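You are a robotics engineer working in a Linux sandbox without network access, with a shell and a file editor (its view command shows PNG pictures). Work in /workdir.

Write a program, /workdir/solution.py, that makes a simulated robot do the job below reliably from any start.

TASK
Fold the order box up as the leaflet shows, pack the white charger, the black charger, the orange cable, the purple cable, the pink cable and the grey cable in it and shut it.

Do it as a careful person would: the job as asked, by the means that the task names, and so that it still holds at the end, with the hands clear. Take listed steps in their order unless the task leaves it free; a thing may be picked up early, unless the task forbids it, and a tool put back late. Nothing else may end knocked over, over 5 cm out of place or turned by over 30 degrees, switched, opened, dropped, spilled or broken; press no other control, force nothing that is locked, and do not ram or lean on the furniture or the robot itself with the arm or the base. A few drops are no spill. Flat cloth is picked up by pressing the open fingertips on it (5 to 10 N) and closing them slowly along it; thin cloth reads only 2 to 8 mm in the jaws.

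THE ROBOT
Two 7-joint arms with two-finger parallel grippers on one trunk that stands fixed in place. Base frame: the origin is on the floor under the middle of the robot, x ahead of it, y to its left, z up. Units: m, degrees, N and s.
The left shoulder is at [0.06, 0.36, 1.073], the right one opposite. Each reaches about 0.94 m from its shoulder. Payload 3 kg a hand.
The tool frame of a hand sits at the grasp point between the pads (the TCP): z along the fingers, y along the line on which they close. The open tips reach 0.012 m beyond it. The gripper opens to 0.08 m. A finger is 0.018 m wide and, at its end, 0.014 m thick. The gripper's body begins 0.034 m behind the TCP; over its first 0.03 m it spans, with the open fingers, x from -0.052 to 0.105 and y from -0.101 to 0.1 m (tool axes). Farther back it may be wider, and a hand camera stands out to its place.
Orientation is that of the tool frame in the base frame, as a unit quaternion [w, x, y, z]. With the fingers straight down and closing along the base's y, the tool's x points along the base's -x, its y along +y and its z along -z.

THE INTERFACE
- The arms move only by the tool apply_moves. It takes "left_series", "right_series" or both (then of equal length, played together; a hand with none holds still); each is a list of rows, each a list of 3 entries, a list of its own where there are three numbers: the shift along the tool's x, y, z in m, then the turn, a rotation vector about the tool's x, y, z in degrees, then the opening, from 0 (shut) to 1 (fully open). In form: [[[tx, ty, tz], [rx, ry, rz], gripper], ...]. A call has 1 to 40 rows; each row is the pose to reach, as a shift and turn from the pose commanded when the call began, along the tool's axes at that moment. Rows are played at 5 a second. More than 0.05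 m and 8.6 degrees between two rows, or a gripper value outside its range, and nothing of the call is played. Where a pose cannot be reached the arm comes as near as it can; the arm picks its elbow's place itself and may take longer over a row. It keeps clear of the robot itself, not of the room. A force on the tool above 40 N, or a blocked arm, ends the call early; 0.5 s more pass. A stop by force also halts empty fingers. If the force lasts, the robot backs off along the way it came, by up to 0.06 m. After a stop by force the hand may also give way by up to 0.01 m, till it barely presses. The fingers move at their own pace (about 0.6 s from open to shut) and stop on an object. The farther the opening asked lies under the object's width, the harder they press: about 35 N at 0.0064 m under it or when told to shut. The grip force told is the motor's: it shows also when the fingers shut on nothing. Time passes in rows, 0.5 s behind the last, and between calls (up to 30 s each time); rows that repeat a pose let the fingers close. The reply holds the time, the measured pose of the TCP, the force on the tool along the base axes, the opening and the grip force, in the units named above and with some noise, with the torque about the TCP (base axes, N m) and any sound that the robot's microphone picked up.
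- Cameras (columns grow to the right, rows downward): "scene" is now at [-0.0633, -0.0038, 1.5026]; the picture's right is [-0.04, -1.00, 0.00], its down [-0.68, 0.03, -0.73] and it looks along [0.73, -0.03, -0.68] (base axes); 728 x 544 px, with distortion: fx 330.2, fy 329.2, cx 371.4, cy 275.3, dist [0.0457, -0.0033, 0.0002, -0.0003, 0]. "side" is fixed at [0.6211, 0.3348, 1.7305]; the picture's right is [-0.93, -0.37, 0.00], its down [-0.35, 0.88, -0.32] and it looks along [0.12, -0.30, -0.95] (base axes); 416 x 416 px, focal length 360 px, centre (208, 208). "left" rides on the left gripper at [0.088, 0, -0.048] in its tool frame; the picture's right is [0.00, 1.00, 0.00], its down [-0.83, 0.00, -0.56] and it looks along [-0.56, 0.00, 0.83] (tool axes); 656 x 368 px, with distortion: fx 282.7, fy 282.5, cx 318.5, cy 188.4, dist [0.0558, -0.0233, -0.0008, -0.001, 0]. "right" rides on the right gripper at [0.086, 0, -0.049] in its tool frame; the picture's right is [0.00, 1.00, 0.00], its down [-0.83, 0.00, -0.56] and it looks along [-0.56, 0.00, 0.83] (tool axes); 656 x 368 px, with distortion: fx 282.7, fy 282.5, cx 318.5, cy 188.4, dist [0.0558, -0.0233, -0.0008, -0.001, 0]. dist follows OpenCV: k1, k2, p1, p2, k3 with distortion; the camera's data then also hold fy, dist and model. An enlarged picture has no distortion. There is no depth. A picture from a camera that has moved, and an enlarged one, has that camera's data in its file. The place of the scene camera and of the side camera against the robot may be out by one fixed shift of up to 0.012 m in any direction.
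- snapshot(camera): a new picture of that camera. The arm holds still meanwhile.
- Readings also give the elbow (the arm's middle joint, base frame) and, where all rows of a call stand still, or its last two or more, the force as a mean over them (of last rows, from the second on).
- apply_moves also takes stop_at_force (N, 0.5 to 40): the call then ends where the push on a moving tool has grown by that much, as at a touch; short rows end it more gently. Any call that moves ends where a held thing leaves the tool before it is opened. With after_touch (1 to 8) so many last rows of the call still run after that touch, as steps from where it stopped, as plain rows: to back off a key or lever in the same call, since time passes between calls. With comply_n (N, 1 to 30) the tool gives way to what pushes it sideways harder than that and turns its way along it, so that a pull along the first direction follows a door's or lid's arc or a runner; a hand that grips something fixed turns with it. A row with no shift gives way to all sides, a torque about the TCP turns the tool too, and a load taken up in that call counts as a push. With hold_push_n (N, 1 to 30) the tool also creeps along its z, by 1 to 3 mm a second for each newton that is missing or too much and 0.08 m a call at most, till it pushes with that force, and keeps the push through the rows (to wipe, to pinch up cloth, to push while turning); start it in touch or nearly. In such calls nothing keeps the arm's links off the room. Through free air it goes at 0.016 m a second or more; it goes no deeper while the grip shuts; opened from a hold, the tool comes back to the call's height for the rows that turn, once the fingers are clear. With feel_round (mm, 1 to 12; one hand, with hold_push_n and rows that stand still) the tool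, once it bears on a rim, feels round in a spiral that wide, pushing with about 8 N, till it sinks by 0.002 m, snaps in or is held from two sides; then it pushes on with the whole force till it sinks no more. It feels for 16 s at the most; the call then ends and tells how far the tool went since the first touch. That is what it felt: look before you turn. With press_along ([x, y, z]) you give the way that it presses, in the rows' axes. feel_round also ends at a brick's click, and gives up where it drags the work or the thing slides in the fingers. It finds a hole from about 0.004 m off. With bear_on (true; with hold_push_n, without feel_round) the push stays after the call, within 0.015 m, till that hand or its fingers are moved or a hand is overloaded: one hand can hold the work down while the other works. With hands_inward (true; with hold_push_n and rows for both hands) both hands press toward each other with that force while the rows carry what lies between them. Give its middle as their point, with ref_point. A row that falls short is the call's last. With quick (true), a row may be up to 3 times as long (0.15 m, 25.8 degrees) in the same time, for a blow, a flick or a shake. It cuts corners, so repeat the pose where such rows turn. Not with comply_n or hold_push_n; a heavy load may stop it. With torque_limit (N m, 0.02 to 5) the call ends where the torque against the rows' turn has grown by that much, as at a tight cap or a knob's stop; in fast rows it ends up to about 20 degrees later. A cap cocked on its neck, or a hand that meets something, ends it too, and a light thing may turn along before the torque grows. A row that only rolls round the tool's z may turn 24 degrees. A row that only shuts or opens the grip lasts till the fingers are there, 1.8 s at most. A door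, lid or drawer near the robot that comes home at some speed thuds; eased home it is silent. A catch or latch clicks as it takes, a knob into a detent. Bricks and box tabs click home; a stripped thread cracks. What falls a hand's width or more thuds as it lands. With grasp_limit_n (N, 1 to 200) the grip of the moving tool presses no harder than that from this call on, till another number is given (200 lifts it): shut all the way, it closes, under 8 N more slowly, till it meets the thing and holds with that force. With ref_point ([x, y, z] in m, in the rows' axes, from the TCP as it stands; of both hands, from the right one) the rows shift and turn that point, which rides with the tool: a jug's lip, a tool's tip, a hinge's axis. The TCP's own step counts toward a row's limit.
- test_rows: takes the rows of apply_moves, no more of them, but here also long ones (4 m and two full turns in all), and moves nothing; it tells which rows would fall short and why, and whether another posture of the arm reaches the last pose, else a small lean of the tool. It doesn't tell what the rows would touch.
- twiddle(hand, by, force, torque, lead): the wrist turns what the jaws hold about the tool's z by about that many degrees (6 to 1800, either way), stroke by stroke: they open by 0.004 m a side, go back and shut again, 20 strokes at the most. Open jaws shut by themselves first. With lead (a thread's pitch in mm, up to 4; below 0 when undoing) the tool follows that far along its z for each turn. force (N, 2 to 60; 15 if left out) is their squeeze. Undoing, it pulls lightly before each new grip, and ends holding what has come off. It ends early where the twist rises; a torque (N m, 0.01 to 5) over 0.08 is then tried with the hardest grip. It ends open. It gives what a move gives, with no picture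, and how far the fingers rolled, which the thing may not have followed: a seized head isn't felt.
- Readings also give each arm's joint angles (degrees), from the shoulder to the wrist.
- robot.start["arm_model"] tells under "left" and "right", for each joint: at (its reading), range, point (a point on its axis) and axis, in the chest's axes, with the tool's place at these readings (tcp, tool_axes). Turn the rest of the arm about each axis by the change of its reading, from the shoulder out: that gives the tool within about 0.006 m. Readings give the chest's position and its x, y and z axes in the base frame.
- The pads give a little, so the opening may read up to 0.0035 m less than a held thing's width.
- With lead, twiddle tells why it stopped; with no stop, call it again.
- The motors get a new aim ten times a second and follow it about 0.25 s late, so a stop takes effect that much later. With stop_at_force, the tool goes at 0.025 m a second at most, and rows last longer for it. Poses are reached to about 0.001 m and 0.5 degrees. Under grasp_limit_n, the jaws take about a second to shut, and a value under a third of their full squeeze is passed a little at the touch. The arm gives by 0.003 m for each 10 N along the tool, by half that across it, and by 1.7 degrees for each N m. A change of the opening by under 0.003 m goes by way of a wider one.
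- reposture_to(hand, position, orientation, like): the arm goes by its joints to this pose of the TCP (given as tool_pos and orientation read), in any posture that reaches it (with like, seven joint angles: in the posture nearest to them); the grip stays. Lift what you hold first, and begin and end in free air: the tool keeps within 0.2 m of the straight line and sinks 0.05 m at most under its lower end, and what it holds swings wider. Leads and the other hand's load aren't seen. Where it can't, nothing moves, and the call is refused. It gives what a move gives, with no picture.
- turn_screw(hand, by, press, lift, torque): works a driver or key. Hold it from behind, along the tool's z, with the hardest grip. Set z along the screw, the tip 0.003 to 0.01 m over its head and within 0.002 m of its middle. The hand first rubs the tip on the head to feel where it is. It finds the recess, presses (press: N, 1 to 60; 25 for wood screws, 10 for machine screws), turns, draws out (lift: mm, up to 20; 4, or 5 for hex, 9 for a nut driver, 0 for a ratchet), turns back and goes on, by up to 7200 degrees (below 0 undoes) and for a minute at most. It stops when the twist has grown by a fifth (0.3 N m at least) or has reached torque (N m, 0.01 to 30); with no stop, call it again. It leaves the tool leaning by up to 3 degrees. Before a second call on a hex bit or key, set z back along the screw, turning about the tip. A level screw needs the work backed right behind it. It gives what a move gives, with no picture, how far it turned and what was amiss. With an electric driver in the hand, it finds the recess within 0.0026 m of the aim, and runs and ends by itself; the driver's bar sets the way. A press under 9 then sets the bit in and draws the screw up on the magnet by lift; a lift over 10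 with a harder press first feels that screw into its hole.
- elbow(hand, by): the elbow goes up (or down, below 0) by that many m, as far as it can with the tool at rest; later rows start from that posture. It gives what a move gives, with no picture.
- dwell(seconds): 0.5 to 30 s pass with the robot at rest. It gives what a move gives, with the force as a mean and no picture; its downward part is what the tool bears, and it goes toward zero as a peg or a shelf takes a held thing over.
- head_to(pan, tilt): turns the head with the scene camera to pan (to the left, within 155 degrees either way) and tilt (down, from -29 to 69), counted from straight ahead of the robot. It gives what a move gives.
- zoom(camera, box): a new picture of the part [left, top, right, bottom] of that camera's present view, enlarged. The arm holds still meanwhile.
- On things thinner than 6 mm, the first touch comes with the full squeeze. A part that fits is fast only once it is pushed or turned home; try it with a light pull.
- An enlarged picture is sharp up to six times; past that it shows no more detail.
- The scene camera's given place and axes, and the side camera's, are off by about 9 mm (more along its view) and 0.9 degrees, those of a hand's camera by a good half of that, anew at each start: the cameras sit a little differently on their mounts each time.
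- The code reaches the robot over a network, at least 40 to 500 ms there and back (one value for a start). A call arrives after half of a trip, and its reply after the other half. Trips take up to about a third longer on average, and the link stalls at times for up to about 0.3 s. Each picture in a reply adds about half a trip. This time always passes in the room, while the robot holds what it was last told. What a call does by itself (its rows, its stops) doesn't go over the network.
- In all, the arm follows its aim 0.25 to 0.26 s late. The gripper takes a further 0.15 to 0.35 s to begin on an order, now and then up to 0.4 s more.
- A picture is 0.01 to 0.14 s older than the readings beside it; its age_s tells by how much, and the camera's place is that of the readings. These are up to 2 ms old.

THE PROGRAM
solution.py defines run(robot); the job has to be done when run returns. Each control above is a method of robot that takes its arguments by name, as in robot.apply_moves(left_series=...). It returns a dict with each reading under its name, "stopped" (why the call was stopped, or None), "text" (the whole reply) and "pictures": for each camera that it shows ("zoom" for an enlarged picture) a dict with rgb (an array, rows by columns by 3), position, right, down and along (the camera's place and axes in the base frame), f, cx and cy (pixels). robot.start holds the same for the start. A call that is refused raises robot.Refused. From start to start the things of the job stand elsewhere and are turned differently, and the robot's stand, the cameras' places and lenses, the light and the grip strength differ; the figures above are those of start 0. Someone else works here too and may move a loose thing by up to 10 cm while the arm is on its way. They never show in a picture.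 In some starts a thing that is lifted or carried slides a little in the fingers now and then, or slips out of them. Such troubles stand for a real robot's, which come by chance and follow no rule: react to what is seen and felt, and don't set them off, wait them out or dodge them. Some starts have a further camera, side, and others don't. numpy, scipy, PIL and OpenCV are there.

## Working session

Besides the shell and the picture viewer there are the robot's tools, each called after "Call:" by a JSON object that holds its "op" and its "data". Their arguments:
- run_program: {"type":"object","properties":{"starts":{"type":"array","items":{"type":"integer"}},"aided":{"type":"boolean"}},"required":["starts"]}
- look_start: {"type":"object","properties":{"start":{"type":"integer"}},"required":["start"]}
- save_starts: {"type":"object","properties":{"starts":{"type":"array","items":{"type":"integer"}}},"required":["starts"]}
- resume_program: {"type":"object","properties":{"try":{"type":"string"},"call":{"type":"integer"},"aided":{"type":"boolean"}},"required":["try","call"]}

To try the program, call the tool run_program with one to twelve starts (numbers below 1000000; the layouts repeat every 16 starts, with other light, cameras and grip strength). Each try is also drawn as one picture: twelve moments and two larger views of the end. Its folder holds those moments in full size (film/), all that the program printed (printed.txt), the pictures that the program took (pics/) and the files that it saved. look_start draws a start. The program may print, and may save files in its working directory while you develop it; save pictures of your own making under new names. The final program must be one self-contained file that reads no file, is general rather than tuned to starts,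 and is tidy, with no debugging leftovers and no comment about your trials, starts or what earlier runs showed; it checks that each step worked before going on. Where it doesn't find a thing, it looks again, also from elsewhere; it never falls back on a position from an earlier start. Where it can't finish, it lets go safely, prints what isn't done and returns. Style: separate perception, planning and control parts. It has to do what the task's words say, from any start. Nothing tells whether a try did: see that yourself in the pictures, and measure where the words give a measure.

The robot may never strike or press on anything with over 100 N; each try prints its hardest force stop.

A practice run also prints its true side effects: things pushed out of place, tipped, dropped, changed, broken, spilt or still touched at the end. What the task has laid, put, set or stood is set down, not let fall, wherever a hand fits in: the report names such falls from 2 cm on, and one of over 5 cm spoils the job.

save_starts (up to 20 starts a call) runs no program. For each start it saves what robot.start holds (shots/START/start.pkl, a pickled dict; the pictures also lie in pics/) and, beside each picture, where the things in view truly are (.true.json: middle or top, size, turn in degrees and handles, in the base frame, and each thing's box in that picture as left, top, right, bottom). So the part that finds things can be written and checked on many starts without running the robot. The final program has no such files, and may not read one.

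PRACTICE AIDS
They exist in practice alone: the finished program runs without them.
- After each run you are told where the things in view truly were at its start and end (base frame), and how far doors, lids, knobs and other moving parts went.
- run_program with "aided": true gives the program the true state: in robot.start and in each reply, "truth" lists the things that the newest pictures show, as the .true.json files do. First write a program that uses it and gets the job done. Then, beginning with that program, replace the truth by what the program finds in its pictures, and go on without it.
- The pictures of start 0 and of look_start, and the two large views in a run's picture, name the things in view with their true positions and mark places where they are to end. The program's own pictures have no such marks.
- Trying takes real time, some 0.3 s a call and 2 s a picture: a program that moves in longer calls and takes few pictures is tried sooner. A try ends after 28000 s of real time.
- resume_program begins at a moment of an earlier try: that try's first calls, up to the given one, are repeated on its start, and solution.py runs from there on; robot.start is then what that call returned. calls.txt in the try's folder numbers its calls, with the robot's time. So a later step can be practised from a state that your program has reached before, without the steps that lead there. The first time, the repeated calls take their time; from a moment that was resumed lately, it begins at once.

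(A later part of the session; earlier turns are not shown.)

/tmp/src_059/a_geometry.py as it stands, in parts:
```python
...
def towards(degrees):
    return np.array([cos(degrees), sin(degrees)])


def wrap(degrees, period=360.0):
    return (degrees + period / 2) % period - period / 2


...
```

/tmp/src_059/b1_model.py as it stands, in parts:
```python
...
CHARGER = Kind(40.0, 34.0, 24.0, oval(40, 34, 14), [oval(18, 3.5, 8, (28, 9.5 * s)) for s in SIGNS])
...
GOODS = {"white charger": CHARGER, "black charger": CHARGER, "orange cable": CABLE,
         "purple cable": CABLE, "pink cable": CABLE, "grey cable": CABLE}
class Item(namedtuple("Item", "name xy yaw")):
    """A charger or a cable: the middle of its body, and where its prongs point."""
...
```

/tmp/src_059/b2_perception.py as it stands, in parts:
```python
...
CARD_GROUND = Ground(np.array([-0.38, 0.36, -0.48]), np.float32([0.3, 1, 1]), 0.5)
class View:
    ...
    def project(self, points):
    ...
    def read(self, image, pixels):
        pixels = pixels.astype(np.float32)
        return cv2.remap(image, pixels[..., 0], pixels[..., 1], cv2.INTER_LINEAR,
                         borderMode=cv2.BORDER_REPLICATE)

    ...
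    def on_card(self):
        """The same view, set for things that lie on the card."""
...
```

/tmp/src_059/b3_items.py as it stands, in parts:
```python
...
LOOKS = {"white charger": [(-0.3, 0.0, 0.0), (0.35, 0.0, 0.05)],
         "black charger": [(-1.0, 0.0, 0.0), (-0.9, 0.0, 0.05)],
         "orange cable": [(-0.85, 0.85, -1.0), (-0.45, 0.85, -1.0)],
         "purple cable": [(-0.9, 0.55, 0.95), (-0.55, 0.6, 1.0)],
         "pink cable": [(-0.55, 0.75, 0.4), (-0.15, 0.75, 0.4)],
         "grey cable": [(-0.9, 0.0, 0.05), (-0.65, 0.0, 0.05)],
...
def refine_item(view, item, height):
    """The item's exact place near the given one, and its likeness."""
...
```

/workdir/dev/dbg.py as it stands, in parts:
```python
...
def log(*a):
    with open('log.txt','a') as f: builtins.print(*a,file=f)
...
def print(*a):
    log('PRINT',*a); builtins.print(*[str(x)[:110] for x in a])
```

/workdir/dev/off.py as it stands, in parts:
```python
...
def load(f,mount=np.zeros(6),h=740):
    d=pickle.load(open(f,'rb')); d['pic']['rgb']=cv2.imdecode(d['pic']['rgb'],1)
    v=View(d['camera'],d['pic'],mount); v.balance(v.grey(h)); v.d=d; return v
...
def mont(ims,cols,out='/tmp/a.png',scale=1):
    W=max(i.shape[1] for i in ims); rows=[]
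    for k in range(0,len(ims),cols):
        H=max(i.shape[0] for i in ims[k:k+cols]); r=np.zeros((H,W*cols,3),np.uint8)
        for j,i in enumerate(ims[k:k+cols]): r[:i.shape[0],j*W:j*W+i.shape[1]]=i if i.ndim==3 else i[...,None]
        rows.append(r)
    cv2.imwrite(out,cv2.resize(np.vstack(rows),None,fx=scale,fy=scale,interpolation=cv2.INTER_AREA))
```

```bash
cd /workdir && cat src/b2_perception.py src/b4_eyes.py
```

```text
# ======================================================================================
# Perception: pictures
# ======================================================================================

# What the goods lie on: its lightness, redness and blueness, how much each of these counts,
# and how alike a thing must look there to be taken for an item.
Ground = namedtuple("Ground", "tone weight alike")
TABLE_GROUND = Ground(np.zeros(3), np.float32([1, 1, 1]), 0.6)
CARD_GROUND = Ground(np.array([-0.38, 0.36, -0.48]), np.float32([0.3, 1, 1]), 0.5)


class View:
    """A picture with its camera. `mount` is the camera's error: a shift and a turn."""

    def __init__(self, camera, picture, mount):
        self.camera = camera
        self.picture = picture
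        self.rgb = np.asarray(picture["rgb"], np.float32)
        self.ground = TABLE_GROUND
        self.mount_at(mount)

    def mount_at(self, mount):
        axes = np.array([self.picture[k] for k in ("right", "down", "along")], float)
        self.mount = np.array(mount, float)
        self.position = np.array(self.picture["position"]) * 1000 + self.mount[:3] @ axes
        self.axes = Rotation.from_rotvec(np.radians(self.mount[3:])).as_matrix() @ axes

    def project(self, points):
        seen = (np.asarray(points) - self.position) @ self.axes.T
        x, y = (np.clip(seen[..., i] / np.maximum(seen[..., 2], 1.0), -8, 8) for i in (0, 1))
        k1, k2, p1, p2, k3 = self.picture.get("dist", np.zeros(5))
        r = np.minimum(x * x + y * y, 2.2)
        radial = 1 + r * (k1 + r * (k2 + r * k3))
        u = x * radial + 2 * p1 * x * y + p2 * (r + 2 * x * x)
        v = y * radial + 2 * p2 * x * y + p1 * (r + 2 * y * y)
        f = self.picture["f"]
        return np.stack([f * u + self.picture["cx"] - 0.5,
                         self.picture.get("fy", f) * v + self.picture["cy"] - 0.5], axis=-1)

    def slant(self, xy, level):
        """How far a point there seems to shift on that level for each mm of its height."""
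        return (xy - self.position[:2]) / (self.position[2] - level)

    def shows(self, pixels, border=2):
        rows, columns = self.rgb.shape[:2]
        if self.camera in HANDS:
            rows = 0.72 * rows    # the fingers fill the rest
        u, v = pixels[..., 0], pixels[..., 1]
        return (u > border) & (u < columns - 1 - border) & (v > border) & (v < rows - border)

    def read(self, image, pixels):
        pixels = pixels.astype(np.float32)
        return cv2.remap(image, pixels[..., 0], pixels[..., 1], cv2.INTER_LINEAR,
                         borderMode=cv2.BORDER_REPLICATE)

    def grey(self, height):
        """The colour of the table in this picture."""
        smooth = cv2.blur(self.rgb, (3, 3))
        pixels = self.project(Plan((560, 1000), (-420, 520), 5.0).points(height))
        colours = self.read(smooth, pixels)[self.shows(pixels)]
        if len(colours) < 400:
            colours = smooth[::4, ::4].reshape(-1, 3)
        colours = colours[colours[:, 1] >= 0.7 * np.percentile(colours[:, 1], 80)] + 1
        colours = colours[colours[:, 2] >= np.percentile(colours[:, 2], 88)]
        return np.median(colours, axis=0)

    def balance(self, grey):
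        """Takes the colour cast out, and marks what is card."""
        self.colour = self.rgb / grey.astype(np.float32)
        self.tan = self.colour[..., 0] - self.colour[..., 2]
        red, green, blue = cv2.split(cv2.GaussianBlur(self.colour, (0, 0), 1.0))
        warmth = (red - blue) / (red + 0.02)
        yellow = (green - blue) / np.maximum(red - blue, 0.02)
        self.card = ((warmth > 0.22) & (warmth < 0.66) & (red - blue > 0.085)
                     & (yellow > 0.3) & (yellow < 0.85)).astype(np.float32)

    def on_card(self):
        """The same view, set for things that lie on the card."""
        view = copy(self)
        view.ground = CARD_GROUND
        if self.card.any():
            view.colour = self.colour * np.float32(0.64 / np.median(self.colour[self.card > 0, 1]))
        return view


class Plan:
    """A grid over a part of the table. Its rows run along y and its columns along x."""

    def __init__(self, x_range, y_range, cell):
        self.corner = np.array([x_range[0], y_range[0]], float)
        self.cell = cell
        self.xy = np.stack(np.meshgrid(np.arange(*x_range, cell), np.arange(*y_range, cell)), -1)

    def points(self, height):
        return np.dstack([self.xy, np.full(self.xy.shape[:2], height)])

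    def of(self, view, image, height, unseen=0.0):
        """The image as it would look from above if all of it lay at that height."""
        pixels = view.project(self.points(height))
        flat = view.read(image, pixels)
        flat[~view.shows(pixels)] = unseen
        return flat

    def mask(self, outlines):
        return fill([(o - self.corner) / self.cell for o in outlines], self.xy.shape[:2])


def fill(outlines, shape):
    mask = np.zeros(shape, np.uint8)
    for outline in outlines:
        hull = cv2.convexHull(np.round(np.asarray(outline) * 8).astype(np.int32))
        cv2.fillConvexPoly(mask, hull, 1, shift=3)
    return mask


def disc(radius):
    size = 2 * int(round(radius)) + 1
    return cv2.getStructuringElement(cv2.MORPH_ELLIPSE, (size, size))


def shadow(view, points, height):
    """Where the rays from the camera through the points meet a level plane."""
    rays = points - view.position
    return (view.position + rays * (height - view.position[2]) / rays[:, 2:])[:, :2]


# ======================================================================================
# Perception: the box
# ======================================================================================

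def faces(view, box):
    """For each panel its placement and the level of the face that the camera sees."""
    for name, (R, t) in box.placements().items():
        if name is not None:
            yield name, R, t, CARD if (view.position - t) @ R[:, 2] > CARD / 2 else 0.0


def raised(points, level):
    return np.c_[points, np.full(len(points), level)]


def face_outlines(view, box):
    return [raised(PANELS[name].outline, level) @ R.T + t for name, R, t, level in faces(view, box)]


def meets_box(view, box, points):
    """Tells which rays from the camera through the points meet a panel."""
    met = np.zeros(len(points), bool)
    for name, R, t, level in faces(view, box):
        eye, rays = (view.position - t) @ R, (points - view.position) @ R
        spots = eye[:2] + rays[:, :2] * (level - eye[2]) / (rays[:, 2:] + 1e-9)
        outline = PANELS[name].outline
        inside = np.ones(len(points), bool)
        for a, b in zip(outline, np.roll(outline, -1, axis=0)):
            inside &= (spots - a) @ unit([b[1] - a[1], a[0] - b[0]]) < 1.6
        met |= inside
    return met


class Rim:
    """Points on the box's outline in one view, matched to the edges in the picture."""

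    def __init__(self, view, box, reach):
        self.view = view
        names, flat, along, out = [], [], [], []
        for index, (name, R, t, level) in enumerate(faces(view, box)):
            outline = raised(PANELS[name].outline, level)
            if abs(unit(R @ outline.mean(0) + t - view.position) @ R[:, 2]) < 0.15:
                continue
            for a, b in zip(outline, np.roll(outline, -1, axis=0)):
                for s in np.arange(3.0, np.linalg.norm(b - a) - 2.5, 5.0):
                    names.append(index)
                    flat.append(a + unit(b - a) * s)
                along += [R @ unit(b - a)] * (len(flat) - len(along))
                out += [R @ np.cross(unit(b - a), Z)] * (len(flat) - len(out))
        self.panel, self.flat = np.array(names), np.array(flat)
        points = self.points(box)
        side = np.cross(along, points - view.position)
        side *= (np.sign(np.sum(side * out, 1)) / np.linalg.norm(side, axis=1))[:, None]
        pixels = view.project(points)
        self.across = view.project(points + side) - pixels    # pixels for each mm
        self._keep(view.shows(pixels, 5) & ~meets_box(view, box, points + 2.5 * side)
                   & ~meets_box(view, box, points + 7 * side))
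        self.expected = len(self.flat)
        self.edge = view.project(self.points(box))
        if self.expected:
            self._match(reach)

    def points(self, box):
        placed = box.placements()
        R, t = (np.array([placed[name][i] for name in PANELS])[self.panel] for i in (0, 1))
        return np.einsum("nij,nj->ni", R, self.flat) + t

    def misses(self, box):
        """How far each point lies from its edge, in mm."""
        offset = self.view.project(self.points(box)) - self.edge
        return np.sum(offset * self.across, 1) / np.sum(self.across ** 2, 1)

    def _keep(self, chosen):
        self.panel, self.flat = self.panel[chosen], self.flat[chosen]
        self.across = self.across[chosen]

    def _match(self, reach):
        view, rows = self.view, np.arange(self.expected)
        scale = np.linalg.norm(self.across, axis=1, keepdims=True)
        span = np.clip(reach * scale, 2.5, 45.0)
        steps = np.arange(-2 * int(span.max()) - 10, 2 * int(span.max()) + 11) / 2
        pixels = self.edge[:, None] + steps[:, None] * (self.across / scale)[:, None]
        tan = view.read(cv2.GaussianBlur(view.tan, (0, 0), 0.9), pixels)
        inner, outer = np.roll(tan, 6, 1), np.roll(tan, -7, 1)
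        drop = (np.roll(tan, 2, 1) - np.roll(tan, -2, 1))
        fits = ((np.roll(view.read(view.card, pixels), 6, 1) > 0.5) & (outer < 0.5 * inner)
                & (abs(steps) <= span) & view.shows(pixels)
                & (drop >= np.roll(drop, 1, 1)) & (drop > np.roll(drop, -1, 1)))
        best = np.argmax(np.where(fits, drop * (1 - 0.4 * abs(steps) / span), -1), 1)
        before, at, after = (drop[rows, best + k] for k in (-1, 0, 1))
        fine = 0.25 * (before - after) / np.minimum(before - 2 * at + after, -1e-6)
        found = fits[rows, best]
        self.edge = (self.edge + (steps[best] + fine)[:, None] * self.across / scale)[found]
        self._keep(found)


def fit_box(views, box, hinges=(), cameras=(), place=True, height=False, reach=12.0):
    """Fits the box's outline to the pictures.

    Free are the box's place, the height of the table, the named hinges and the mounts
    of the named cameras. Gives the box and the share of its outline that was found.
    """
    spread = np.array([30.0 * place] * 2 + [30.0 * height, 10.0 * place] + [15.0] * len(hinges)
                      + [12.0, 12.0, 12.0, 1.0, 1.0, 1.0] * len(cameras))
    free = np.flatnonzero(spread)
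    start, mounts = box, [view.mount for view in views]

    def apply(values):
        for view, mount in zip(views, mounts):
            if view.camera in cameras:
                first = 4 + len(hinges) + 6 * cameras.index(view.camera)
                view.mount_at(mount + values[first:first + 6])
        frame = Frame(*(start.frame.origin + values[:3]), start.frame.yaw + values[3])
        return Box(frame, start.folds).folded(
            {name: start.angle(name) + v for name, v in zip(hinges, values[4:])})

    def misses(values):
        moved = apply(values)
        return np.concatenate([rim.misses(moved) for rim in rims])

    values = np.zeros(len(spread))
    for span in np.r_[reach, np.geomspace(reach, 3.0, 4)]:
        box = apply(values)
        rims = [Rim(view, box, span) for view in views]
        miss = misses(values)
        if len(miss) < 15:
            return box, 0.0
        slopes = np.stack([(misses(values + 0.05 * np.eye(len(values))[i]) - miss) / 0.05
                           for i in free], axis=1)
        prior, change = np.diag(2.0 / spread[free] ** 2), np.zeros(len(free))
        for tolerance in np.geomspace(span, max(span / 6, 0.8), 8):
            weighted = slopes.T / (1 + ((miss + slopes @ change) / tolerance) ** 2) ** 2
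            change = -np.linalg.solve(weighted @ slopes + prior,
                                      weighted @ miss + prior @ values[free])
        values[free] += change
    found = np.sum(abs(misses(values)) < 2.0) / sum(rim.expected for rim in rims)
    return apply(values), float(found)


def search_box(view, box, yaws):
    """Looks for the box, folded as it is, all over the table."""
    height = box.frame.origin[2]
    plan, patch = Plan((330, 1000), (-520, 760), 5.0), Plan((-380, 385), (-380, 385), 5.0)
    evidence = plan.of(view, view.card - 0.4, height)
    allowed = (abs(plan.xy[..., 0] - 700) < 200) & (abs(plan.xy[..., 1] - 100) < 400)
    best, found = -np.inf, box
    for yaw in yaws:
        turned = box._replace(frame=Frame(*box.frame.origin, yaw))
        shape = patch.mask([shadow(view, outline, height) - box.frame.xy
                            for outline in face_outlines(view, turned)])
        kernel = 2.0 * shape - cv2.dilate(shape, disc(3))
        score = np.where(allowed, cv2.filter2D(evidence, -1, kernel,
                                               borderType=cv2.BORDER_CONSTANT), -np.inf)
        if score.max() > best:
            best, at = score.max(), np.unravel_index(score.argmax(), score.shape)
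            found = box._replace(frame=Frame(*plan.xy[at], height, yaw))
    return found


def choose_folds(views, box, options):
    """The box, folded in the way in which it best covers the card in the pictures.

    Among options that look alike, the earlier one is taken.
    """
    boxes = [box.folded(folds) for folds in options]
    scores = np.zeros(len(boxes))
    for view in views:
        rows, columns = view.card.shape
        shown = view.shows(np.dstack(np.meshgrid(range(columns), range(rows))))
        area = (np.linalg.norm(view.position - box.frame.origin) / view.picture["f"]) ** 2
        evidence = area * (view.card - 0.5) * shown
        for i, option in enumerate(boxes):
            shape = fill([view.project(o) for o in face_outlines(view, option)], view.card.shape)
            scores[i] += evidence[shape > 0].sum()
    return boxes[int(np.argmax(scores > scores.max() - 300))]


def scan_fold(views, box, name):
    now = box.angle(name)
    angles = sorted([now, *range(0, 121, 8)], key=lambda angle: abs(angle - now))
    return choose_folds(views, box, [{name: angle} for angle in angles])


class Eyes:
    """Takes the pictures, and knows how the cameras sit and how high the table is."""

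    def __init__(self, call):
        self.call = call
        self.mounts = {camera: np.zeros(6) for camera in (*HANDS, "scene")}
        self.casts = {camera: [] for camera in self.mounts}
        self.height = 750.0    # a usual table, till it is measured
        call("head_to", pan=0, tilt=45)
        self.wide = self.snap("scene")

    def snap(self, camera):
        return self._view(camera, self.call("snapshot", camera=camera)["pictures"][camera])

    def zoom(self, points):
        """An enlarged picture of the scene camera that shows all of the points."""
        self.wide.mount_at(self.mounts["scene"])
        pixels, size = self.wide.project(points), np.array(self.wide.rgb.shape[1::-1])
        half = size * min(np.max(np.ptp(pixels, axis=0) / size) / 2 + 0.01, 0.5)
        middle = np.clip((pixels.min(0) + pixels.max(0)) / 2, half, size - half)
        reply = self.call("zoom", camera="scene", box=np.r_[middle - half, middle + half].tolist())
        return self._view("scene", reply["pictures"]["zoom"])

    def zoom_table(self, x_range, y_range):
        return self.zoom([(x, y, self.height) for x in x_range for y in y_range])

    def zoom_box(self, box, options=()):
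        return self.zoom(np.concatenate([outline for folds in ({}, *options) for outline
                                         in face_outlines(self.wide, box.folded(folds))]))

    def adopt(self, views):
        self.mounts.update({view.camera: view.mount for view in views})

    def balance(self, view):
        view.balance(np.median(self.casts[view.camera], axis=0) * view.grey(self.height)[1])

    def _view(self, camera, picture):
        view = View(camera, picture, self.mounts[camera])
        if len(self.casts[camera]) < 5:
            grey = view.grey(self.height)
            self.casts[camera].append(grey / grey[1])
        self.balance(view)
        return view
```

```bash
cd /workdir && cat src/c2_folds.py src/d_control.py; cat dev/vf.py dev/dbg.py
```

```text
# ======================================================================================
# Planning: the folds. Each function gives way points for a box in that frame.
# Card keeps about half of the angle that it was bent to, so most folds go beyond their aim.
# ======================================================================================

ON_TABLE = -0.7     # a finger tip that is to lift the edge of flat card
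OVER_TABLE = 0.6    # one that is to push it along


def together(poses):
    """Turns a list of poses for both hands into a path for each hand."""
    return {hand: [pair[hand] for pair in poses] for hand in HANDS}


def folding_place(table):
    return table.frame.moved(table.edge + 92, 45, 18)


def packing_place(table):
    """Here the lid reaches over the table's edge, so that it can be pinched."""
    return table.frame.moved(table.edge + 103, 45, 70)


def at_ends(frame, z, out=0.0):
    """Shut fingers that clamp the flat blank between the flap's end and an ear's end."""
    ends = {"left": (-50, 341.2), "right": (-112, -143.1)}
    return {hand: frame.down(ends[hand][0], ends[hand][1] + side * out, z, -90 * side,
                             about_x=6 * side, edge=(0, -side * FINGER_HALF))
            for hand, side in SIDE.items()}


def pressing(frame, hand, z):
    """Open finger tips on the flat lid (left hand) or front (right hand)."""
    side = SIDE[hand]
    return frame.down(0.3 * min(z - CARD, 0), {"left": 190, "right": -165}[hand], z, -90 * side,
                      70, about_x=-10 * side, edge=(0, FINGER_HALF * side))


def at_side(frame, hand, x, z, lean, y=25.0):
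    """An open hand on its own side of the box, leaning towards the middle."""
    side = SIDE[hand]
    return frame.down(side * x, side * y, z, -90 - 90 * side, FULL_GAP, about_y=-side * lean,
                      edge=(-side * FINGER_HALF, 0))


def on_base(frame, hand, z):
    return at_side(frame, hand, 42, z + 2 * FINGER_HALF * sin(12), -12, y=45)


def raise_side(frame, hand, angle):
    """Pushes against the side's edge while lifting it, then bends it over to its stop."""
    def arc(a):
        return (HALF_X + 40 * cos(a) + 1.5 * sin(a), min(1.5 + 40 * sin(a) - 1.5 * cos(a), 37),
                np.interp(a, (90, 130), (-10, -30)))

    low = ON_TABLE if hand == "left" else -4    # the near side reaches over the table's edge
    lift = [(150, z, 4) for z in (12, 6, 2)]
    lift += [(x, low, 4) for x in (150, 148, 142, 138, 134.5, 134.5, 134.5)]
    lift += [(HALF_X + WALL * cos(a) - 7, low + 47 * sin(a), min(4, 9 - 0.4 * a))
             for a in (4, 9, 15, 22, 30, 40)]
    if angle > 20:
        lift = [(150, 12, 0), (150, 12, 0), (133, 16, 0), (122, 27, -5)]
    angles = [*range(58, 158, 11), 157, 157, 146, 135, 146, 157, 157, 157, *range(146, 58, -11)]
    return [at_side(frame, hand, *point) for point in
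            [(150, 70, 0), *lift, *map(arc, angles), (125, 45, -10), (125, 70, -10)]]


def fold_ear(frame, sx, sy):
    """Sweeps the ear inward, then pinches it against its side."""
    yaw = -90 * sy

    def sweep(angle, z=16, out=0):
        along = np.array([-sx * sin(angle), sy * cos(angle)])
        normal = np.array([sx * cos(angle), sy * sin(angle)])
        x, y = (sx * 93, sy * EAR_Y) + 10.4 * along + (FINGER_HALF + 1.5 + out) * normal
        return frame.down(x, y, z, yaw + sx * sy * (angle - 90), 46, about_y=-out / 4 * (sx > 0))

    def jaws(inner, outer, y, z=16):
        return frame.down(sx * (inner + outer) / 2, sy * (EAR_Y + y), z, yaw, outer - inner)

    return ([sweep(15, 70, 32), sweep(15, 16, 32), sweep(20, 16, 6)]
            + [sweep(a) for a in np.linspace(28, 90, 9)]
            + [sweep(90), jaws(60, 100, -8)] + [jaws(68, 95, -26)] * 3 + [jaws(83, 93, -36)] * 7
            + [jaws(66, 96, -26)] * 2 + [jaws(56, 102, -10), jaws(56, 106, 22)]
            + [jaws(56, 106, 22), jaws(56, 106, 22, 70)])


def bridge(frame):
    """The shut left hand comes down on the base.

    On the way its body drags the back ears inward, and they pull both sides upright.
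    """
    return [frame.down(x, y, z, -90, about_x=-6) for x, y, z in
            [(0, 74, 70), (0, 74, 25), (-0.5, 76, 7), (-1, 69, 3), (-1, 62, 0), (-1, 55, -2),
             (-1.5, 53, -4), (-2, 55, -7)]]


def behind_front(frame, y, z, lean=0.0, gap=0.0):
    return frame.down(0, y, z, gap=gap, about_x=lean, edge=(0, gap / 2 + FINGER_THICK))


def crease_rim(frame):
    """Pushes against the front's edge while lifting it, so that it kinks at the rim."""
    arc = [(3, 101.5, -3), (6, 101.5, 0), (9, 101.5, 5), (12, 101.3, 12), (15, 101, 20),
           (18, 100.5, 25), (22, 99.5, 30), (26, 98, 32), (30, 95, 33), (35, 90, 35),
           (40, 86, 35), (45, 82, 35), (50, 82, 35), (55, 82, 35), (60, 82, 35), (60, 82, 35)]
    return ([behind_front(frame, y, ON_TABLE, -5) for y in (-193, -190.5, -188, -188, -188)]
            + [behind_front(frame, -HALF_Y - radius * cos(a), radius * sin(a) + ON_TABLE, lean)
               for a, radius, lean in arc])


def astride_front(frame, inside, outside, z, lean=0.0):
    gap = (inside - outside) / cos(lean)
    return frame.down(0, inside, z, gap=gap, about_x=lean, edge=(0, gap / 2))


def roll_front(frame):
    """Raises the front against the ears and rolls its inner wall over them."""
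    def under(wall, rim, lean, gap):
        y, z = WALL * towards(wall) + 35 * towards(wall + rim) + 1.5 * towards(wall + rim - 90)
        return behind_front(frame, -HALF_Y - y, 1.5 + z, lean, gap)

    return ([behind_front(frame, -180, 12, 0, 30), behind_front(frame, -165, 24, 5, 30),
             under(0, 75, 12, 30), under(0, 75, 12, 30)]
            + [under(a, 75 - a / 18, 15, 30 + a / 6) for a in [*range(5, 91, 5), 90]]
            + [astride_front(frame, *at) for at in
               [(-52, -94, 62, 15), (-48, -90, 53, 15), (-51, -89, 39, 15), (-61, -89, 27, 10),
                (-71, -89, 23, 5)] for _ in range(3)])


def holding_front(frame, gap, z=22.0):
    return frame.down(-40, -83, z, gap=gap, about_y=-15)


def along_lid(angle):
    return np.array([0, cos(angle), sin(angle)])


def on_lid(back, lid, along, off=0.0):
    """A point of the lid's middle line, `off` before its inner face."""
    return ((0, HALF_Y, CARD / 2) + WALL * along_lid(back) + along * along_lid(back + lid)
            + off * along_lid(back + lid + 90))


def at_flap(frame, back, lid, flap, gap, out=0.0):
    onward = along_lid(back + lid + flap)
    along = -X * cos(35) - onward * sin(35)
    return frame.aimed(on_lid(back, lid, LID_LENGTH) + 21 * onward + 58 * X - along * out,
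                       along, onward, gap)


def crease_back_and_flap(frame, back, flap):
    """With the flap pinched: raises the back wall, lets it sink halfway and bends the flap."""
    folds = [(a, a / 30, max(flap + back - a, 0)) for a in np.arange(90, back, -5)[::-1]]
    folds += [(92, 4, 0)] * 6
    folds += [(a, 3, 0) for a in range(85, 49, -5)] + [(50, 3, a) for a in range(7, 120, 7)]
    folds += [(50, 3, 119)] * 3 + [(48, 1, a) for a in range(112, 60, -7)]
    return [at_flap(frame, *fold, 0) for fold in folds]


def at_wing(box, hand, angle, gap, out=0.0):
    back, lid = box.angle("back"), box.angle("lid")
    outward = SIDE[hand] * X * cos(angle) + along_lid(back + lid + 90) * sin(angle)
    tips = on_lid(back, lid, 118) + SIDE[hand] * LID_HALF * X + outward * (22 + out)
    return box.frame.aimed(tips, -outward, along_lid(back + lid), gap)


def crease_wing(box, hand, angle):
    """With the wing pinched: bends it over and brings it back to where it will rest."""
    angles = [*np.arange(105, angle, -7)[::-1], 105, 105, *range(98, 55, -7)]
    return [at_wing(box, hand, a, 0) for a in angles]


def leave_wing(box, hand):
    points = [(56, 24)] * 4 + [(56, 24, 50), (30, 24, 60), (0, 24, 60)]
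    return [at_wing(box, hand, *point) for point in points]


def clamping(frame, points):
    """Level hands against both wings; a point is back, lid, x, the box's slide and `off`."""
    along = {"left": (-1, -0.2, -0.12), "right": (1, 0, -0.08)}
    return {hand: [frame.aimed(on_lid(back, lid, 118, off) + (side * x + 1, slide, 0), along[hand],
                               along_lid(back + lid - 80), 0)
                   for back, lid, x, slide, off in points] for hand, side in SIDE.items()}


def swing_lid(box):
    """Carries the clamped lid up and over, till its wings are inside the walls."""
    back, lid = box.angle("back"), box.angle("lid")
    points = [(back + (90 - back) * share, lid + (10 - lid) * share, 84, -10 * share, 22)
              for share in np.linspace(0, 1, 13)]
    points += [(90, a, 84, max(-10 - 0.7 * (a - 10), -40), 22) for a in range(11, 69, 3)]
    return clamping(box.frame, points)


def on_top(frame, slope, y=0.0, z=0.0):
    """The left hand with one finger behind the box and one on the lid."""
    z += WALL + CARD + 71 * sin(slope) / cos(slope) - FULL_GAP * sin(25)
    return frame.down(0, 88 + y, z, -180, FULL_GAP, about_x=-25, edge=(0, FULL_GAP / 2))


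def against_flap(frame, slope, angle, off=0.0):
    """The level right hand with a corner of its shut fingers on the outside of the flap.

    The lid rises by `slope` towards the front, and the flap falls by `angle`.
    """
    fold = on_lid(90, 90 - slope, LID_LENGTH)
    radius = min(33.0, fold[2] - 59)
    corner = fold + radius * along_lid(180 + angle) + (CARD / 2 + off) * along_lid(90 + angle)
    return frame.aimed(corner + (-56, -FINGER_THICK, FINGER_HALF), (1, 0.15, -0.12), Z, 0)


# ======================================================================================
# Control
# ======================================================================================

class Stopped(Failed):
    """A move ended before its last row."""


class Slipped(Stopped):
    """What was carried has left the fingers."""


class Arms:
    """Plays absolute way points on the robot and keeps track of what it was told."""

    ROWS_A_CALL = 40

    def __init__(self, robot):
        self.robot = robot
        self.reply = robot.start
        self.told = {hand: self.pose(hand) for hand in HANDS}
        self.clicks = 0

    def pose(self, hand):
        w, x, y, z = self.reply[hand + "_orientation"]
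        return Pose(np.array(self.reply[hand + "_tool_pos"]) * 1000,
                    Rotation.from_quat([x, y, z, w]).as_matrix(), self.gap(hand))

    def gap(self, hand):
        return float(np.clip(self.reply[hand + "_finger_gap"] * 1000, 0, FULL_GAP))

    def force(self, hand):
        return np.array(self.reply.get(hand + "_mean force", self.reply[hand + "_force"]))

    def joints(self, hand):
        return np.array(self.reply[hand + "_joint angles"])

    def call(self, control, **arguments):
        try:
            reply = getattr(self.robot, control)(**arguments)
        except self.robot.Refused as refusal:
            raise Stopped(str(refusal)) from refusal
        if "left_tool_pos" in reply:
            self.reply = reply
        self.clicks += sum(line.count("click") for line in reply["text"].split("\n")
                           if line.startswith("heard"))
        return reply

    def reposture(self, hand, pose, like):
        x, y, z, w = Rotation.from_matrix(pose.R).as_quat()
        reply = self.call("reposture_to", hand=hand, position=(pose.p / 1000).tolist(),
                          orientation=[float(v) for v in (w, x, y, z)],
                          like=[float(v) for v in like])
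        if reply["stopped"]:
            self._adopt_measured(HANDS)
            raise Stopped(reply["stopped"])
        self.told[hand] = pose._replace(gap=self.told[hand].gap)

    def move(self, step=40.0, swing=8.0, settle=0, carrying=False, **arguments):
        """Moves through the way points given as `left` and `right`.

        A row is at most `step` mm and `swing` degrees long, and `settle` rows stand
        still at the end. The robot also stops where card springs out from between the
        fingers, and at a jolt that does not last; the move then goes on.
        """
        paths = {hand: list(arguments.pop(hand)) for hand in HANDS if hand in arguments}
        if not paths:
            return
        rows = self._rows(paths, step, swing)
        rows += [rows[-1]] * settle
        aims = dict(self.told)
        patience = 9
        while rows:
            part = rows[:self.ROWS_A_CALL]
            series = {hand + "_series": [self._relative(hand, row[hand]) for row in part]
                      for hand in part[0]}
            reply = self.call("apply_moves", **series, **arguments)
            self.told.update(part[-1])
            if reply["stopped"]:
                self._adopt_measured(HANDS)
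                why = reply["stopped"]
                sprung = "left the tool" in why
                jolted = ("passed its limit" in why and "back" not in why
                          and max(np.linalg.norm(self.force(hand)) for hand in paths) < 15)
                patience -= 1 if sprung else 4
                if sprung and carrying:
                    raise Slipped(why)
                if not (sprung or jolted) or patience < 0:
                    raise Stopped(why)
                rest = rows[min(int(re.search(r"\d+", why + " 1").group()), len(rows)) - 1:]
                rows = self._rows({hand: [row.get(hand, aims[hand]) for row in rest]
                                   for hand in HANDS}, 1.5 * step, 8.4)
            elif "out of reach" in reply["text"]:
                self._adopt_measured(part[0])
                raise Stopped("a pose is out of reach")
            else:
                rows = rows[len(part):]

    def grip(self, settle=3, **arguments):
        """Sets the opening of the hands given as `left` and `right`."""
        for hand in HANDS:
            if hand in arguments:
                arguments[hand] = [self.told[hand]._replace(gap=arguments[hand])]
        self.move(settle=settle, **arguments)

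    def _rows(self, paths, step, swing):
        step = min(step, 48.0)
        count = max(len(path) for path in paths.values())
        now = {hand: self.told[hand] for hand in paths}
        rows = []
        for i in range(count):
            goal = {hand: path[min(i, len(path) - 1)] for hand, path in paths.items()}
            pieces = int(np.ceil(max(
                max(np.linalg.norm(goal[hand].p - now[hand].p) / step,
                    np.linalg.norm(turn_vector(now[hand].R.T @ goal[hand].R)) / swing, 0.5)
                for hand in paths)))
            rows += [{hand: between(now[hand], goal[hand], (k + 1) / pieces) for hand in paths}
                     for k in range(pieces)]
            now = goal
        return rows

    def _relative(self, hand, pose):
        told = self.told[hand]
        return [(told.R.T @ (pose.p - told.p) / 1000).tolist(),
                turn_vector(told.R.T @ pose.R).tolist(),
                float(np.clip(pose.gap / FULL_GAP, 0, 1))]

    def _adopt_measured(self, hands):
        for hand in hands:
            self.told[hand] = self.pose(hand)._replace(gap=self.told[hand].gap)


# vf.py START cols scale N... : draws the logged fits ending at those call numbers
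exec(open('/workdir/dev/off.py').read())
def rundir(s): return sorted(glob.glob(f'/workdir/runs/*_start{s}'))[-1] if '_' not in str(s) else '/workdir/runs/'+s
def fitviews(run,n):
    c=pickle.load(open(run+'/cal.pk','rb')); V=[]
    k=n
    while glob.glob(f'{run}/v{k:03d}_*') and (k==n or not glob.glob(f'{run}/fit{k:03d}*')):
        f=glob.glob(f'{run}/v{k:03d}_*')[0]; V.insert(0,load(f,c[f.split('_')[-1][:-4]],c['height'])); k-=1
    d=pickle.load(open(f'{run}/fit{n:03d}.pk','rb'))
    return V,Box(Frame(*d['o'],d['yaw']),d['folds']),Box(Frame(*d['prior'][0],d['prior'][1]),d['prior'][2])
if __name__=='__main__' and len(sys.argv)>4:
    ims=[]
    for n in sys.argv[4:]:
        V,b,_=fitviews(rundir(sys.argv[1]),int(n))
        for v in V:
            im=draw(v,b); im=cv2.resize(im,None,fx=368/im.shape[0],fy=368/im.shape[0],interpolation=cv2.INTER_AREA); cv2.putText(im,f'{n} {v.camera}',(3,20),0,0.7,(0,255,255),2); ims.append(im)
    mont(ims,int(sys.argv[2]),scale=float(sys.argv[3]))
import builtins, pickle, time
np.set_printoptions(precision=2,suppress=True,linewidth=220)
def log(*a):
    with open('log.txt','a') as f: builtins.print(*a,file=f)
SH={'left side':'LS','right side':'RS','left front ear':'LFE','right front ear':'RFE','left back ear':'LBE','right back ear':'RBE','front wall':'FW','wall top':'WT','inner wall':'IW','back wall':'BW','lid':'LID','left lid wing':'LW','right lid wing':'RW','lid flap':'FL'}
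TRUTH={}
def note_truth(r):
    for t in r.get('truth') or []: TRUTH[t['name'].replace('order box ','')]=t
_call=Arms.call
COUNT=[0]
def dbg_call(self,control,**a):
    import sys
    r=_call(self,control,**a); note_truth(r); COUNT[0]+=1
    f=sys._getframe(1); names=[]
    while f is not None and len(names)<1:
        n=f.f_code.co_name
        if n not in('move','grip','call','reposture','snap','zoom','zoom_box','zoom_table','travel','feel','see_box','<listcomp>','<lambda>','run','<module>'): names.append(f'{n}:{f.f_lineno}')
        f=f.f_back
    t={x['name'].replace('order box ',''):x for x in r.get('truth') or []}
    s=' '.join(f"{SH[n]}={t[n]['now']:.0f}" for n in SH if n in t and abs(t[n]['now'])>1.5)
    bx=TRUTH.get('order box'); hs=''
    B=Frame(bx['centre'][0]*1000,bx['centre'][1]*1000,740,bx['yaw']) if bx else Frame(0,0,740)
    if control in('snapshot','zoom'):
        key='zoom' if control=='zoom' else a['camera']
        p=dict(r['pictures'][key]); p['rgb']=cv2.imencode('.png',p['rgb'])[1]
        pickle.dump(dict(pic=p,camera=a['camera'],reply={k:v for k,v in self.reply.items() if k not in('pictures','truth','arm_model')},truth=dict(TRUTH),fresh=list(t),where=names),open(f"v{COUNT[0]:03d}_{a['camera']}.pkl",'wb'))
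        hs=a['camera']
    else:
        for h in HANDS:
            F=self.force(h)
            if h+'_series' in a or a.get('hand')==h or np.linalg.norm(F)>2.5:
                hs+=f" {h[0]}:{','.join(f'{v:.0f}' for v in B.from_base(self.pose(h).p))} F{','.join(f'{v:.0f}' for v in B.R.T@F+0.0)} g{self.gap(h):.1f}"
                if control=='reposture_to' or JOINTS: hs+=' J'+','.join(f'{v:.0f}' for v in self.joints(h))
    box=f"B{B.xy[0]:.0f},{B.xy[1]:.0f},{B.yaw:.0f}"+(f" tilt{bx['tilt']}" if bx['tilt'] else '') if 'order box' in t else ''
    log(f"{COUNT[0]} t{self.reply['time_s']:.0f} {'<'.join(names)} {box} {s} |{hs}".replace('-0,','0,').replace('-0 ','0 '))
    extra=[l for l in r['text'].split('\n') if not l.startswith(('left_','right_','chest','head','time','left joints allow','stops so far','right joints allow'))]
    if extra and control not in('snapshot','zoom'): log('    !!',[e[:220] for e in extra])
    return r
JOINTS=False
Arms.call=dbg_call
NM={('side',1):'right side',('side',-1):'left side',('wing',1):'right lid wing',('wing',-1):'left lid wing','back':'back wall','lid':'lid','flap':'lid flap','front':'front wall','rim':'wall top','inner':'inner wall',('ear',1,1):'right back ear',('ear',-1,1):'left back ear',('ear',1,-1):'right front ear',('ear',-1,-1):'left front ear'}
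_fit=fit_box
def fit_box(views,box,hinges=(),*a,**k):
    b,q=_fit(views,box,hinges,*a,**k); t=TRUTH.get('order box'); e=''
    if t: e=f"err {((b.frame.xy-np.array(t['centre'][:2])*1000)@b.frame.R[:2,:2]).round(1)} {b.frame.yaw-t['yaw']:.1f}"
    log(f"    FIT {'+'.join(v.camera[0] for v in views)} q{q:.2f} {b.frame.origin.round(1)} {b.frame.yaw:.1f} {e}",' '.join(f"{SH[NM[h]]}:{b.folds[h]:.0f}/{TRUTH.get(NM[h],{}).get('now',-999):.0f}" for h in hinges))
    pickle.dump(dict(o=b.frame.origin,yaw=b.frame.yaw,folds=b.folds,prior=(box.frame.origin,box.frame.yaw,box.folds)),open(f'fit{COUNT[0]:03d}.pk','wb'))
    return b,q
_find=find_items
def find_items(view,names,*a,**k):
    f=_find(view,names,*a,**k); s=''
    for n in names:
        if n not in f: s+=f' {n[:3]}:MISS'; continue
        it,sc=f[n]; t=TRUTH.get(n)
        s+=f' {n[:3]}:{sc:.2f}'+(f"{(it.xy+8.5*towards(it.yaw)*(it.kind is CHARGER)-np.array(t['centre'][:2])*1000).round()}{wrap(it.yaw-t['yaw'],360 if it.kind is CHARGER else 180):.0f}" if t else f'{it.xy.round()}')
    if names: log('    ITEMS',view.camera[0]+'C'*(view.ground is CARD_GROUND),s)
    return f
_view=Eyes._view
def dbg_view(self,camera,picture):
    pickle.dump(dict(self.mounts,height=self.height),open('cal.pk','wb')); return _view(self,camera,picture)
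Eyes._view=dbg_view

def plain(job):
    p=job.place; t=p.table
    return dict(count=COUNT[0],left=len(job.steps),title=job.steps[0][0],mounts=p.eyes.mounts,casts=p.eyes.casts,height=p.eyes.height,box=(p.box.frame.origin,p.box.frame.yaw,p.box.folds),
        items={n:tuple(i) for n,i in p.items.items()},packed=set(job.packer.packed),told={h:tuple(q) for h,q in p.arms.told.items()},
        table=None if t is None else (t.edge,t.room.astype(np.float16)),wide={k:v for k,v in p.eyes.wide.picture.items() if k!='rgb'},truth=TRUTH,
        extra={k:v for k,v in vars(job.folder).items() if k not in('place','arms','eyes')})
_attempt=Job.attempt
def dbg_attempt(self,step):
    title=step.title
    log(f'== {title} @{COUNT[0]}'); pickle.dump(plain(self),open(f'st{COUNT[0]:03d}.pk','wb'))
    if STOP and title.startswith(STOP): raise SystemExit
    return _attempt(self,step)
Job.attempt=dbg_attempt
STATE=None; STOP=None
def restore(robot):
    import base64,zlib
    d=pickle.loads(zlib.decompress(base64.b64decode(STATE))); COUNT[0]=d['count']; TRUTH.update(d['truth'])
    def init(self,call):
        self.call=call; self.mounts,self.casts,self.height=d['mounts'],d['casts'],d['height']
        self.wide=View('scene',dict(d['wide'],rgb=np.zeros((544,728,3))),self.mounts['scene'])
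    Eyes.__init__=init
    job=Job(robot); p=job.place; titles=[t.title for t in job.steps]
    job.steps=job.steps[titles.index(d['title']):] if d['title'] in titles else job.steps[-d['left']:]
    p.box=Box(Frame(*d['box'][0],d['box'][1]),d['box'][2]); p.items={n:Item(*i) for n,i in d['items'].items()}
    job.packer.packed=set(d['packed']); p.items.update({n:Item(*i) for n,i in d['packed'].items()} if isinstance(d['packed'],dict) else {}); p.arms.told={h:Pose(*q) for h,q in d['told'].items()}
    vars(job.folder).update(d['extra'])
    t=p.table=Table.__new__(Table); t.frame=Frame(0,0,d['height']); t.plan=Plan((440,1100),(-620,520),3.0); t.edge,t.room=d['table'][0],d['table'][1].astype(float)
    return job
def main(job): job.run()
def run(robot):
    note_truth(robot.start)
    try: main(restore(robot) if STATE else Job(robot))
    except SystemExit: pass
    except Exception as e:
        import traceback; log('CRASH',' < '.join(f'{f.name}:{f.lineno}' for f in traceback.extract_tb(e.__traceback__)[::-1][:4]),repr(e)[:200]); builtins.print('CRASH',str(e)[:80])
def test(arms,**paths):
    n=max(len(p) for p in paths.values())
    r=arms.robot.test_rows(**{h+'_series':[arms._relative(h,p[min(i,len(p)-1)]) for i in range(n)] for h,p in paths.items()})
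    return r['text']
def print(*a):
    log('PRINT',*a); builtins.print(*[str(x)[:110] for x in a])
```

```bash
cd /workdir && cat dev/off.py | head -50; cat > dev/t10.py <<'E'
exec(open('/workdir/dev/vf.py').read().split("if __name__")[0])
def titem(d,n):
    t=d['truth'][n]; return Item(n,np.array(t['centre'][:2])*1000-8.5*towards(t['yaw'])*(GOODS[n] is CHARGER),t['yaw'])
def inviews(runs):
    for run in runs:
        c=pickle.load(open(run+'/cal.pk','rb'))
        fs=[f for f in sorted(glob.glob(run+'/v*right.pkl')) if pickle.load(open(f,'rb'))['where'][0].startswith('look_into')]
        yield run,[load(f,c['right'],c['height']).on_card() for f in fs],c
if __name__=='__main__':
    ims=[]
    for run,V,c in inviews(sorted(glob.glob('/workdir/runs/059_start*'))):
        v=V[-1]; it=titem(v.d,'black charger'); u=v.project(np.r_[it.xy,755]).astype(int)
        ims.append(np.ascontiguousarray(v.rgb[20:260,180:460].astype(np.uint8)[...,::-1]))
    mont(ims,4,scale=1.4)
E
python3 dev/t10.py
```

```text
import glob,pickle,time,sys
for f in sorted(glob.glob('/workdir/src/*.py')): exec(compile(open(f).read(),f,'exec'))
np.set_printoptions(precision=2,suppress=True,linewidth=220)
def load(f,mount=np.zeros(6),h=740):
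    d=pickle.load(open(f,'rb')); d['pic']['rgb']=cv2.imdecode(d['pic']['rgb'],1)
    v=View(d['camera'],d['pic'],mount); v.balance(v.grey(h)); v.d=d; return v
def tframe(d,n='order box'):
    t=d['truth'][n]; return Frame(t['centre'][0]*1000,t['centre'][1]*1000,740,t['yaw'])
def draw(v,box,reach=3):
    im=np.clip(v.colour*190,0,255).astype(np.uint8)[:,:,::-1].copy()
    cs,_=cv2.findContours(v.card.astype(np.uint8),cv2.RETR_LIST,cv2.CHAIN_APPROX_NONE); cv2.drawContours(im,cs,-1,(255,128,0),1)
    for o in face_outlines(v,box): cv2.polylines(im,[np.round(v.project(o)*8).astype(np.int32)],True,(0,0,255),1,cv2.LINE_AA,3)
    for e in Rim(v,box,reach).edge: cv2.circle(im,tuple(int(x) for x in np.round(e)),1,(0,255,0),-1)
    return im
def mont(ims,cols,out='/tmp/a.png',scale=1):
    W=max(i.shape[1] for i in ims); rows=[]
    for k in range(0,len(ims),cols):
        H=max(i.shape[0] for i in ims[k:k+cols]); r=np.zeros((H,W*cols,3),np.uint8)
        for j,i in enumerate(ims[k:k+cols]): r[:i.shape[0],j*W:j*W+i.shape[1]]=i if i.ndim==3 else i[...,None]
        rows.append(r)
    cv2.imwrite(out,cv2.resize(np.vstack(rows),None,fx=scale,fy=scale,interpolation=cv2.INTER_AREA))
```

View /tmp/a.png

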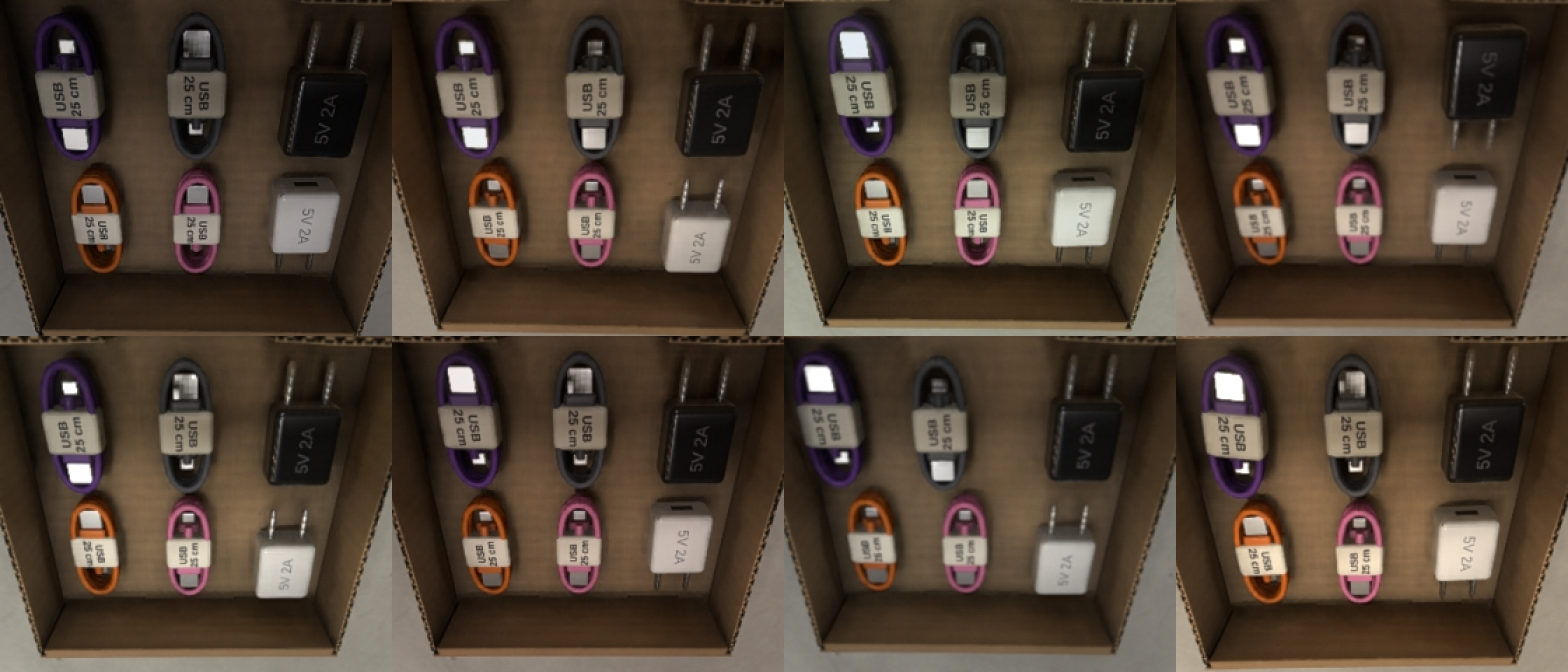

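```bash
cd /workdir && cat > dev/t11.py <<'E'
__name__='x'
exec(open('/workdir/dev/t10.py').read())
D=[(run,V) for run,V,c in inviews(sorted(glob.glob('/workdir/runs/059_start*')))]
def ev(tag):
    out={n:[] for n in GOODS}; err=[]
    for run,V in D:
        v=V[-1]; v.ground=CARD_GROUND
        for n in (['black charger','grey cable','white charger']):
            it=titem(v.d,n); r,s=refine_item(v,it,743); out[n].append(s)
            if n=='black charger': err.append((*(r.xy-it.xy).round(),round(wrap(r.yaw-it.yaw))))
    print(tag,{n[:3]:(round(min(s),2),round(max(s),2)) for n,s in out.items() if s},[tuple(int(a) for a in e) for e in err])
ev('now')
LOOKS['black charger']=[(-1.3,0.3,-0.4),(-1.2,0,0.0)]; ev('side card')
LOOKS['black charger']=[(-1.3,0.18,-0.24),(-1.2,0,0.0)]; ev('side half')
LOOKS['black charger']=[(-1.0,0.36,-0.48),(-0.9,0,0.05)]; ev('side card2')
LOOKS['black charger']=[(-1.0,0.0,0),(-0.9,0,0.05)]
for fl in (0.03,0.01):
    def tones(colour):
        red, green, blue = cv2.split(np.log(np.clip(colour, 0, 1.5) + fl))
        return cv2.merge([np.log(np.clip(colour.mean(-1),0,1.5)+0.06), 1.8 * (red - green), 1.8 * (blue - green)])
    LOOKS['black charger']=[(-1.0,0.0,0),(-0.9,0,0.05)];ev(f'floor{fl}')
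    LOOKS['black charger']=[(-1.0,0.27,-0.36),(-0.9,0,0.05)]; ev(f'floor{fl} side')
E
python3 dev/t11.py
```

```text
now {'whi': (0.68, 0.8), 'bla': (0.44, 0.48), 'gre': (0.72, 0.84)} [(6, 5, 0), (7, 3, 0), (7, 3, 0), (2, -1, -2), (6, 5, 0), (6, 4, 0), (7, 3, 0), (7, 3, 0)]
side card {'whi': (0.68, 0.8), 'bla': (0.62, 0.7), 'gre': (0.72, 0.84)} [(4, -1, 0), (2, -1, 0), (3, 1, 2), (0, 0, 0), (1, 1, 0), (2, 0, -2), (3, -1, 0), (3, 0, 0)]
side half {'whi': (0.68, 0.8), 'bla': (0.54, 0.61), 'gre': (0.72, 0.84)} [(4, -1, 0), (2, -1, 0), (4, 1, 2), (0, -1, -2), (1, 0, -2), (2, 0, -2), (4, -1, 0), (4, 1, 2)]
side card2 {'whi': (0.68, 0.8), 'bla': (0.64, 0.75), 'gre': (0.72, 0.84)} [(4, -1, 0), (2, -1, 0), (3, 1, 2), (-1, 0, 0), (1, 1, 0), (2, 0, -2), (3, -1, 0), (3, 0, 0)]
floor0.03 {'whi': (0.68, 0.79), 'bla': (0.43, 0.49), 'gre': (0.71, 0.84)} [(6, 5, 0), (7, 3, 0), (7, 3, 0), (2, -1, -2), (6, 5, 0), (6, 4, 0), (7, 3, 0), (7, 3, 0)]
floor0.03 side {'whi': (0.68, 0.79), 'bla': (0.58, 0.7), 'gre': (0.71, 0.84)} [(4, -1, 0), (2, -1, 0), (4, 1, 4), (0, -1, -2), (1, 0, -2), (2, 0, -2), (3, -1, 0), (4, 0, 0)]
floor0.01 {'whi': (0.68, 0.78), 'bla': (0.41, 0.49), 'gre': (0.69, 0.84)} [(6, 5, 0), (7, 3, 0), (7, 3, 0), (2, -1, -2), (6, 5, 0), (6, 4, 0), (7, 3, 0), (7, 3, 0)]
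floor0.01 side {'whi': (0.68, 0.78), 'bla': (0.53, 0.68), 'gre': (0.69, 0.84)} [(4, -1, 0), (2, -1, 0), (4, 1, 4), (0, -1, -2), (1, 0, -2), (2, 0, -2), (3, -1, 0), (4, 0, 0)]
```

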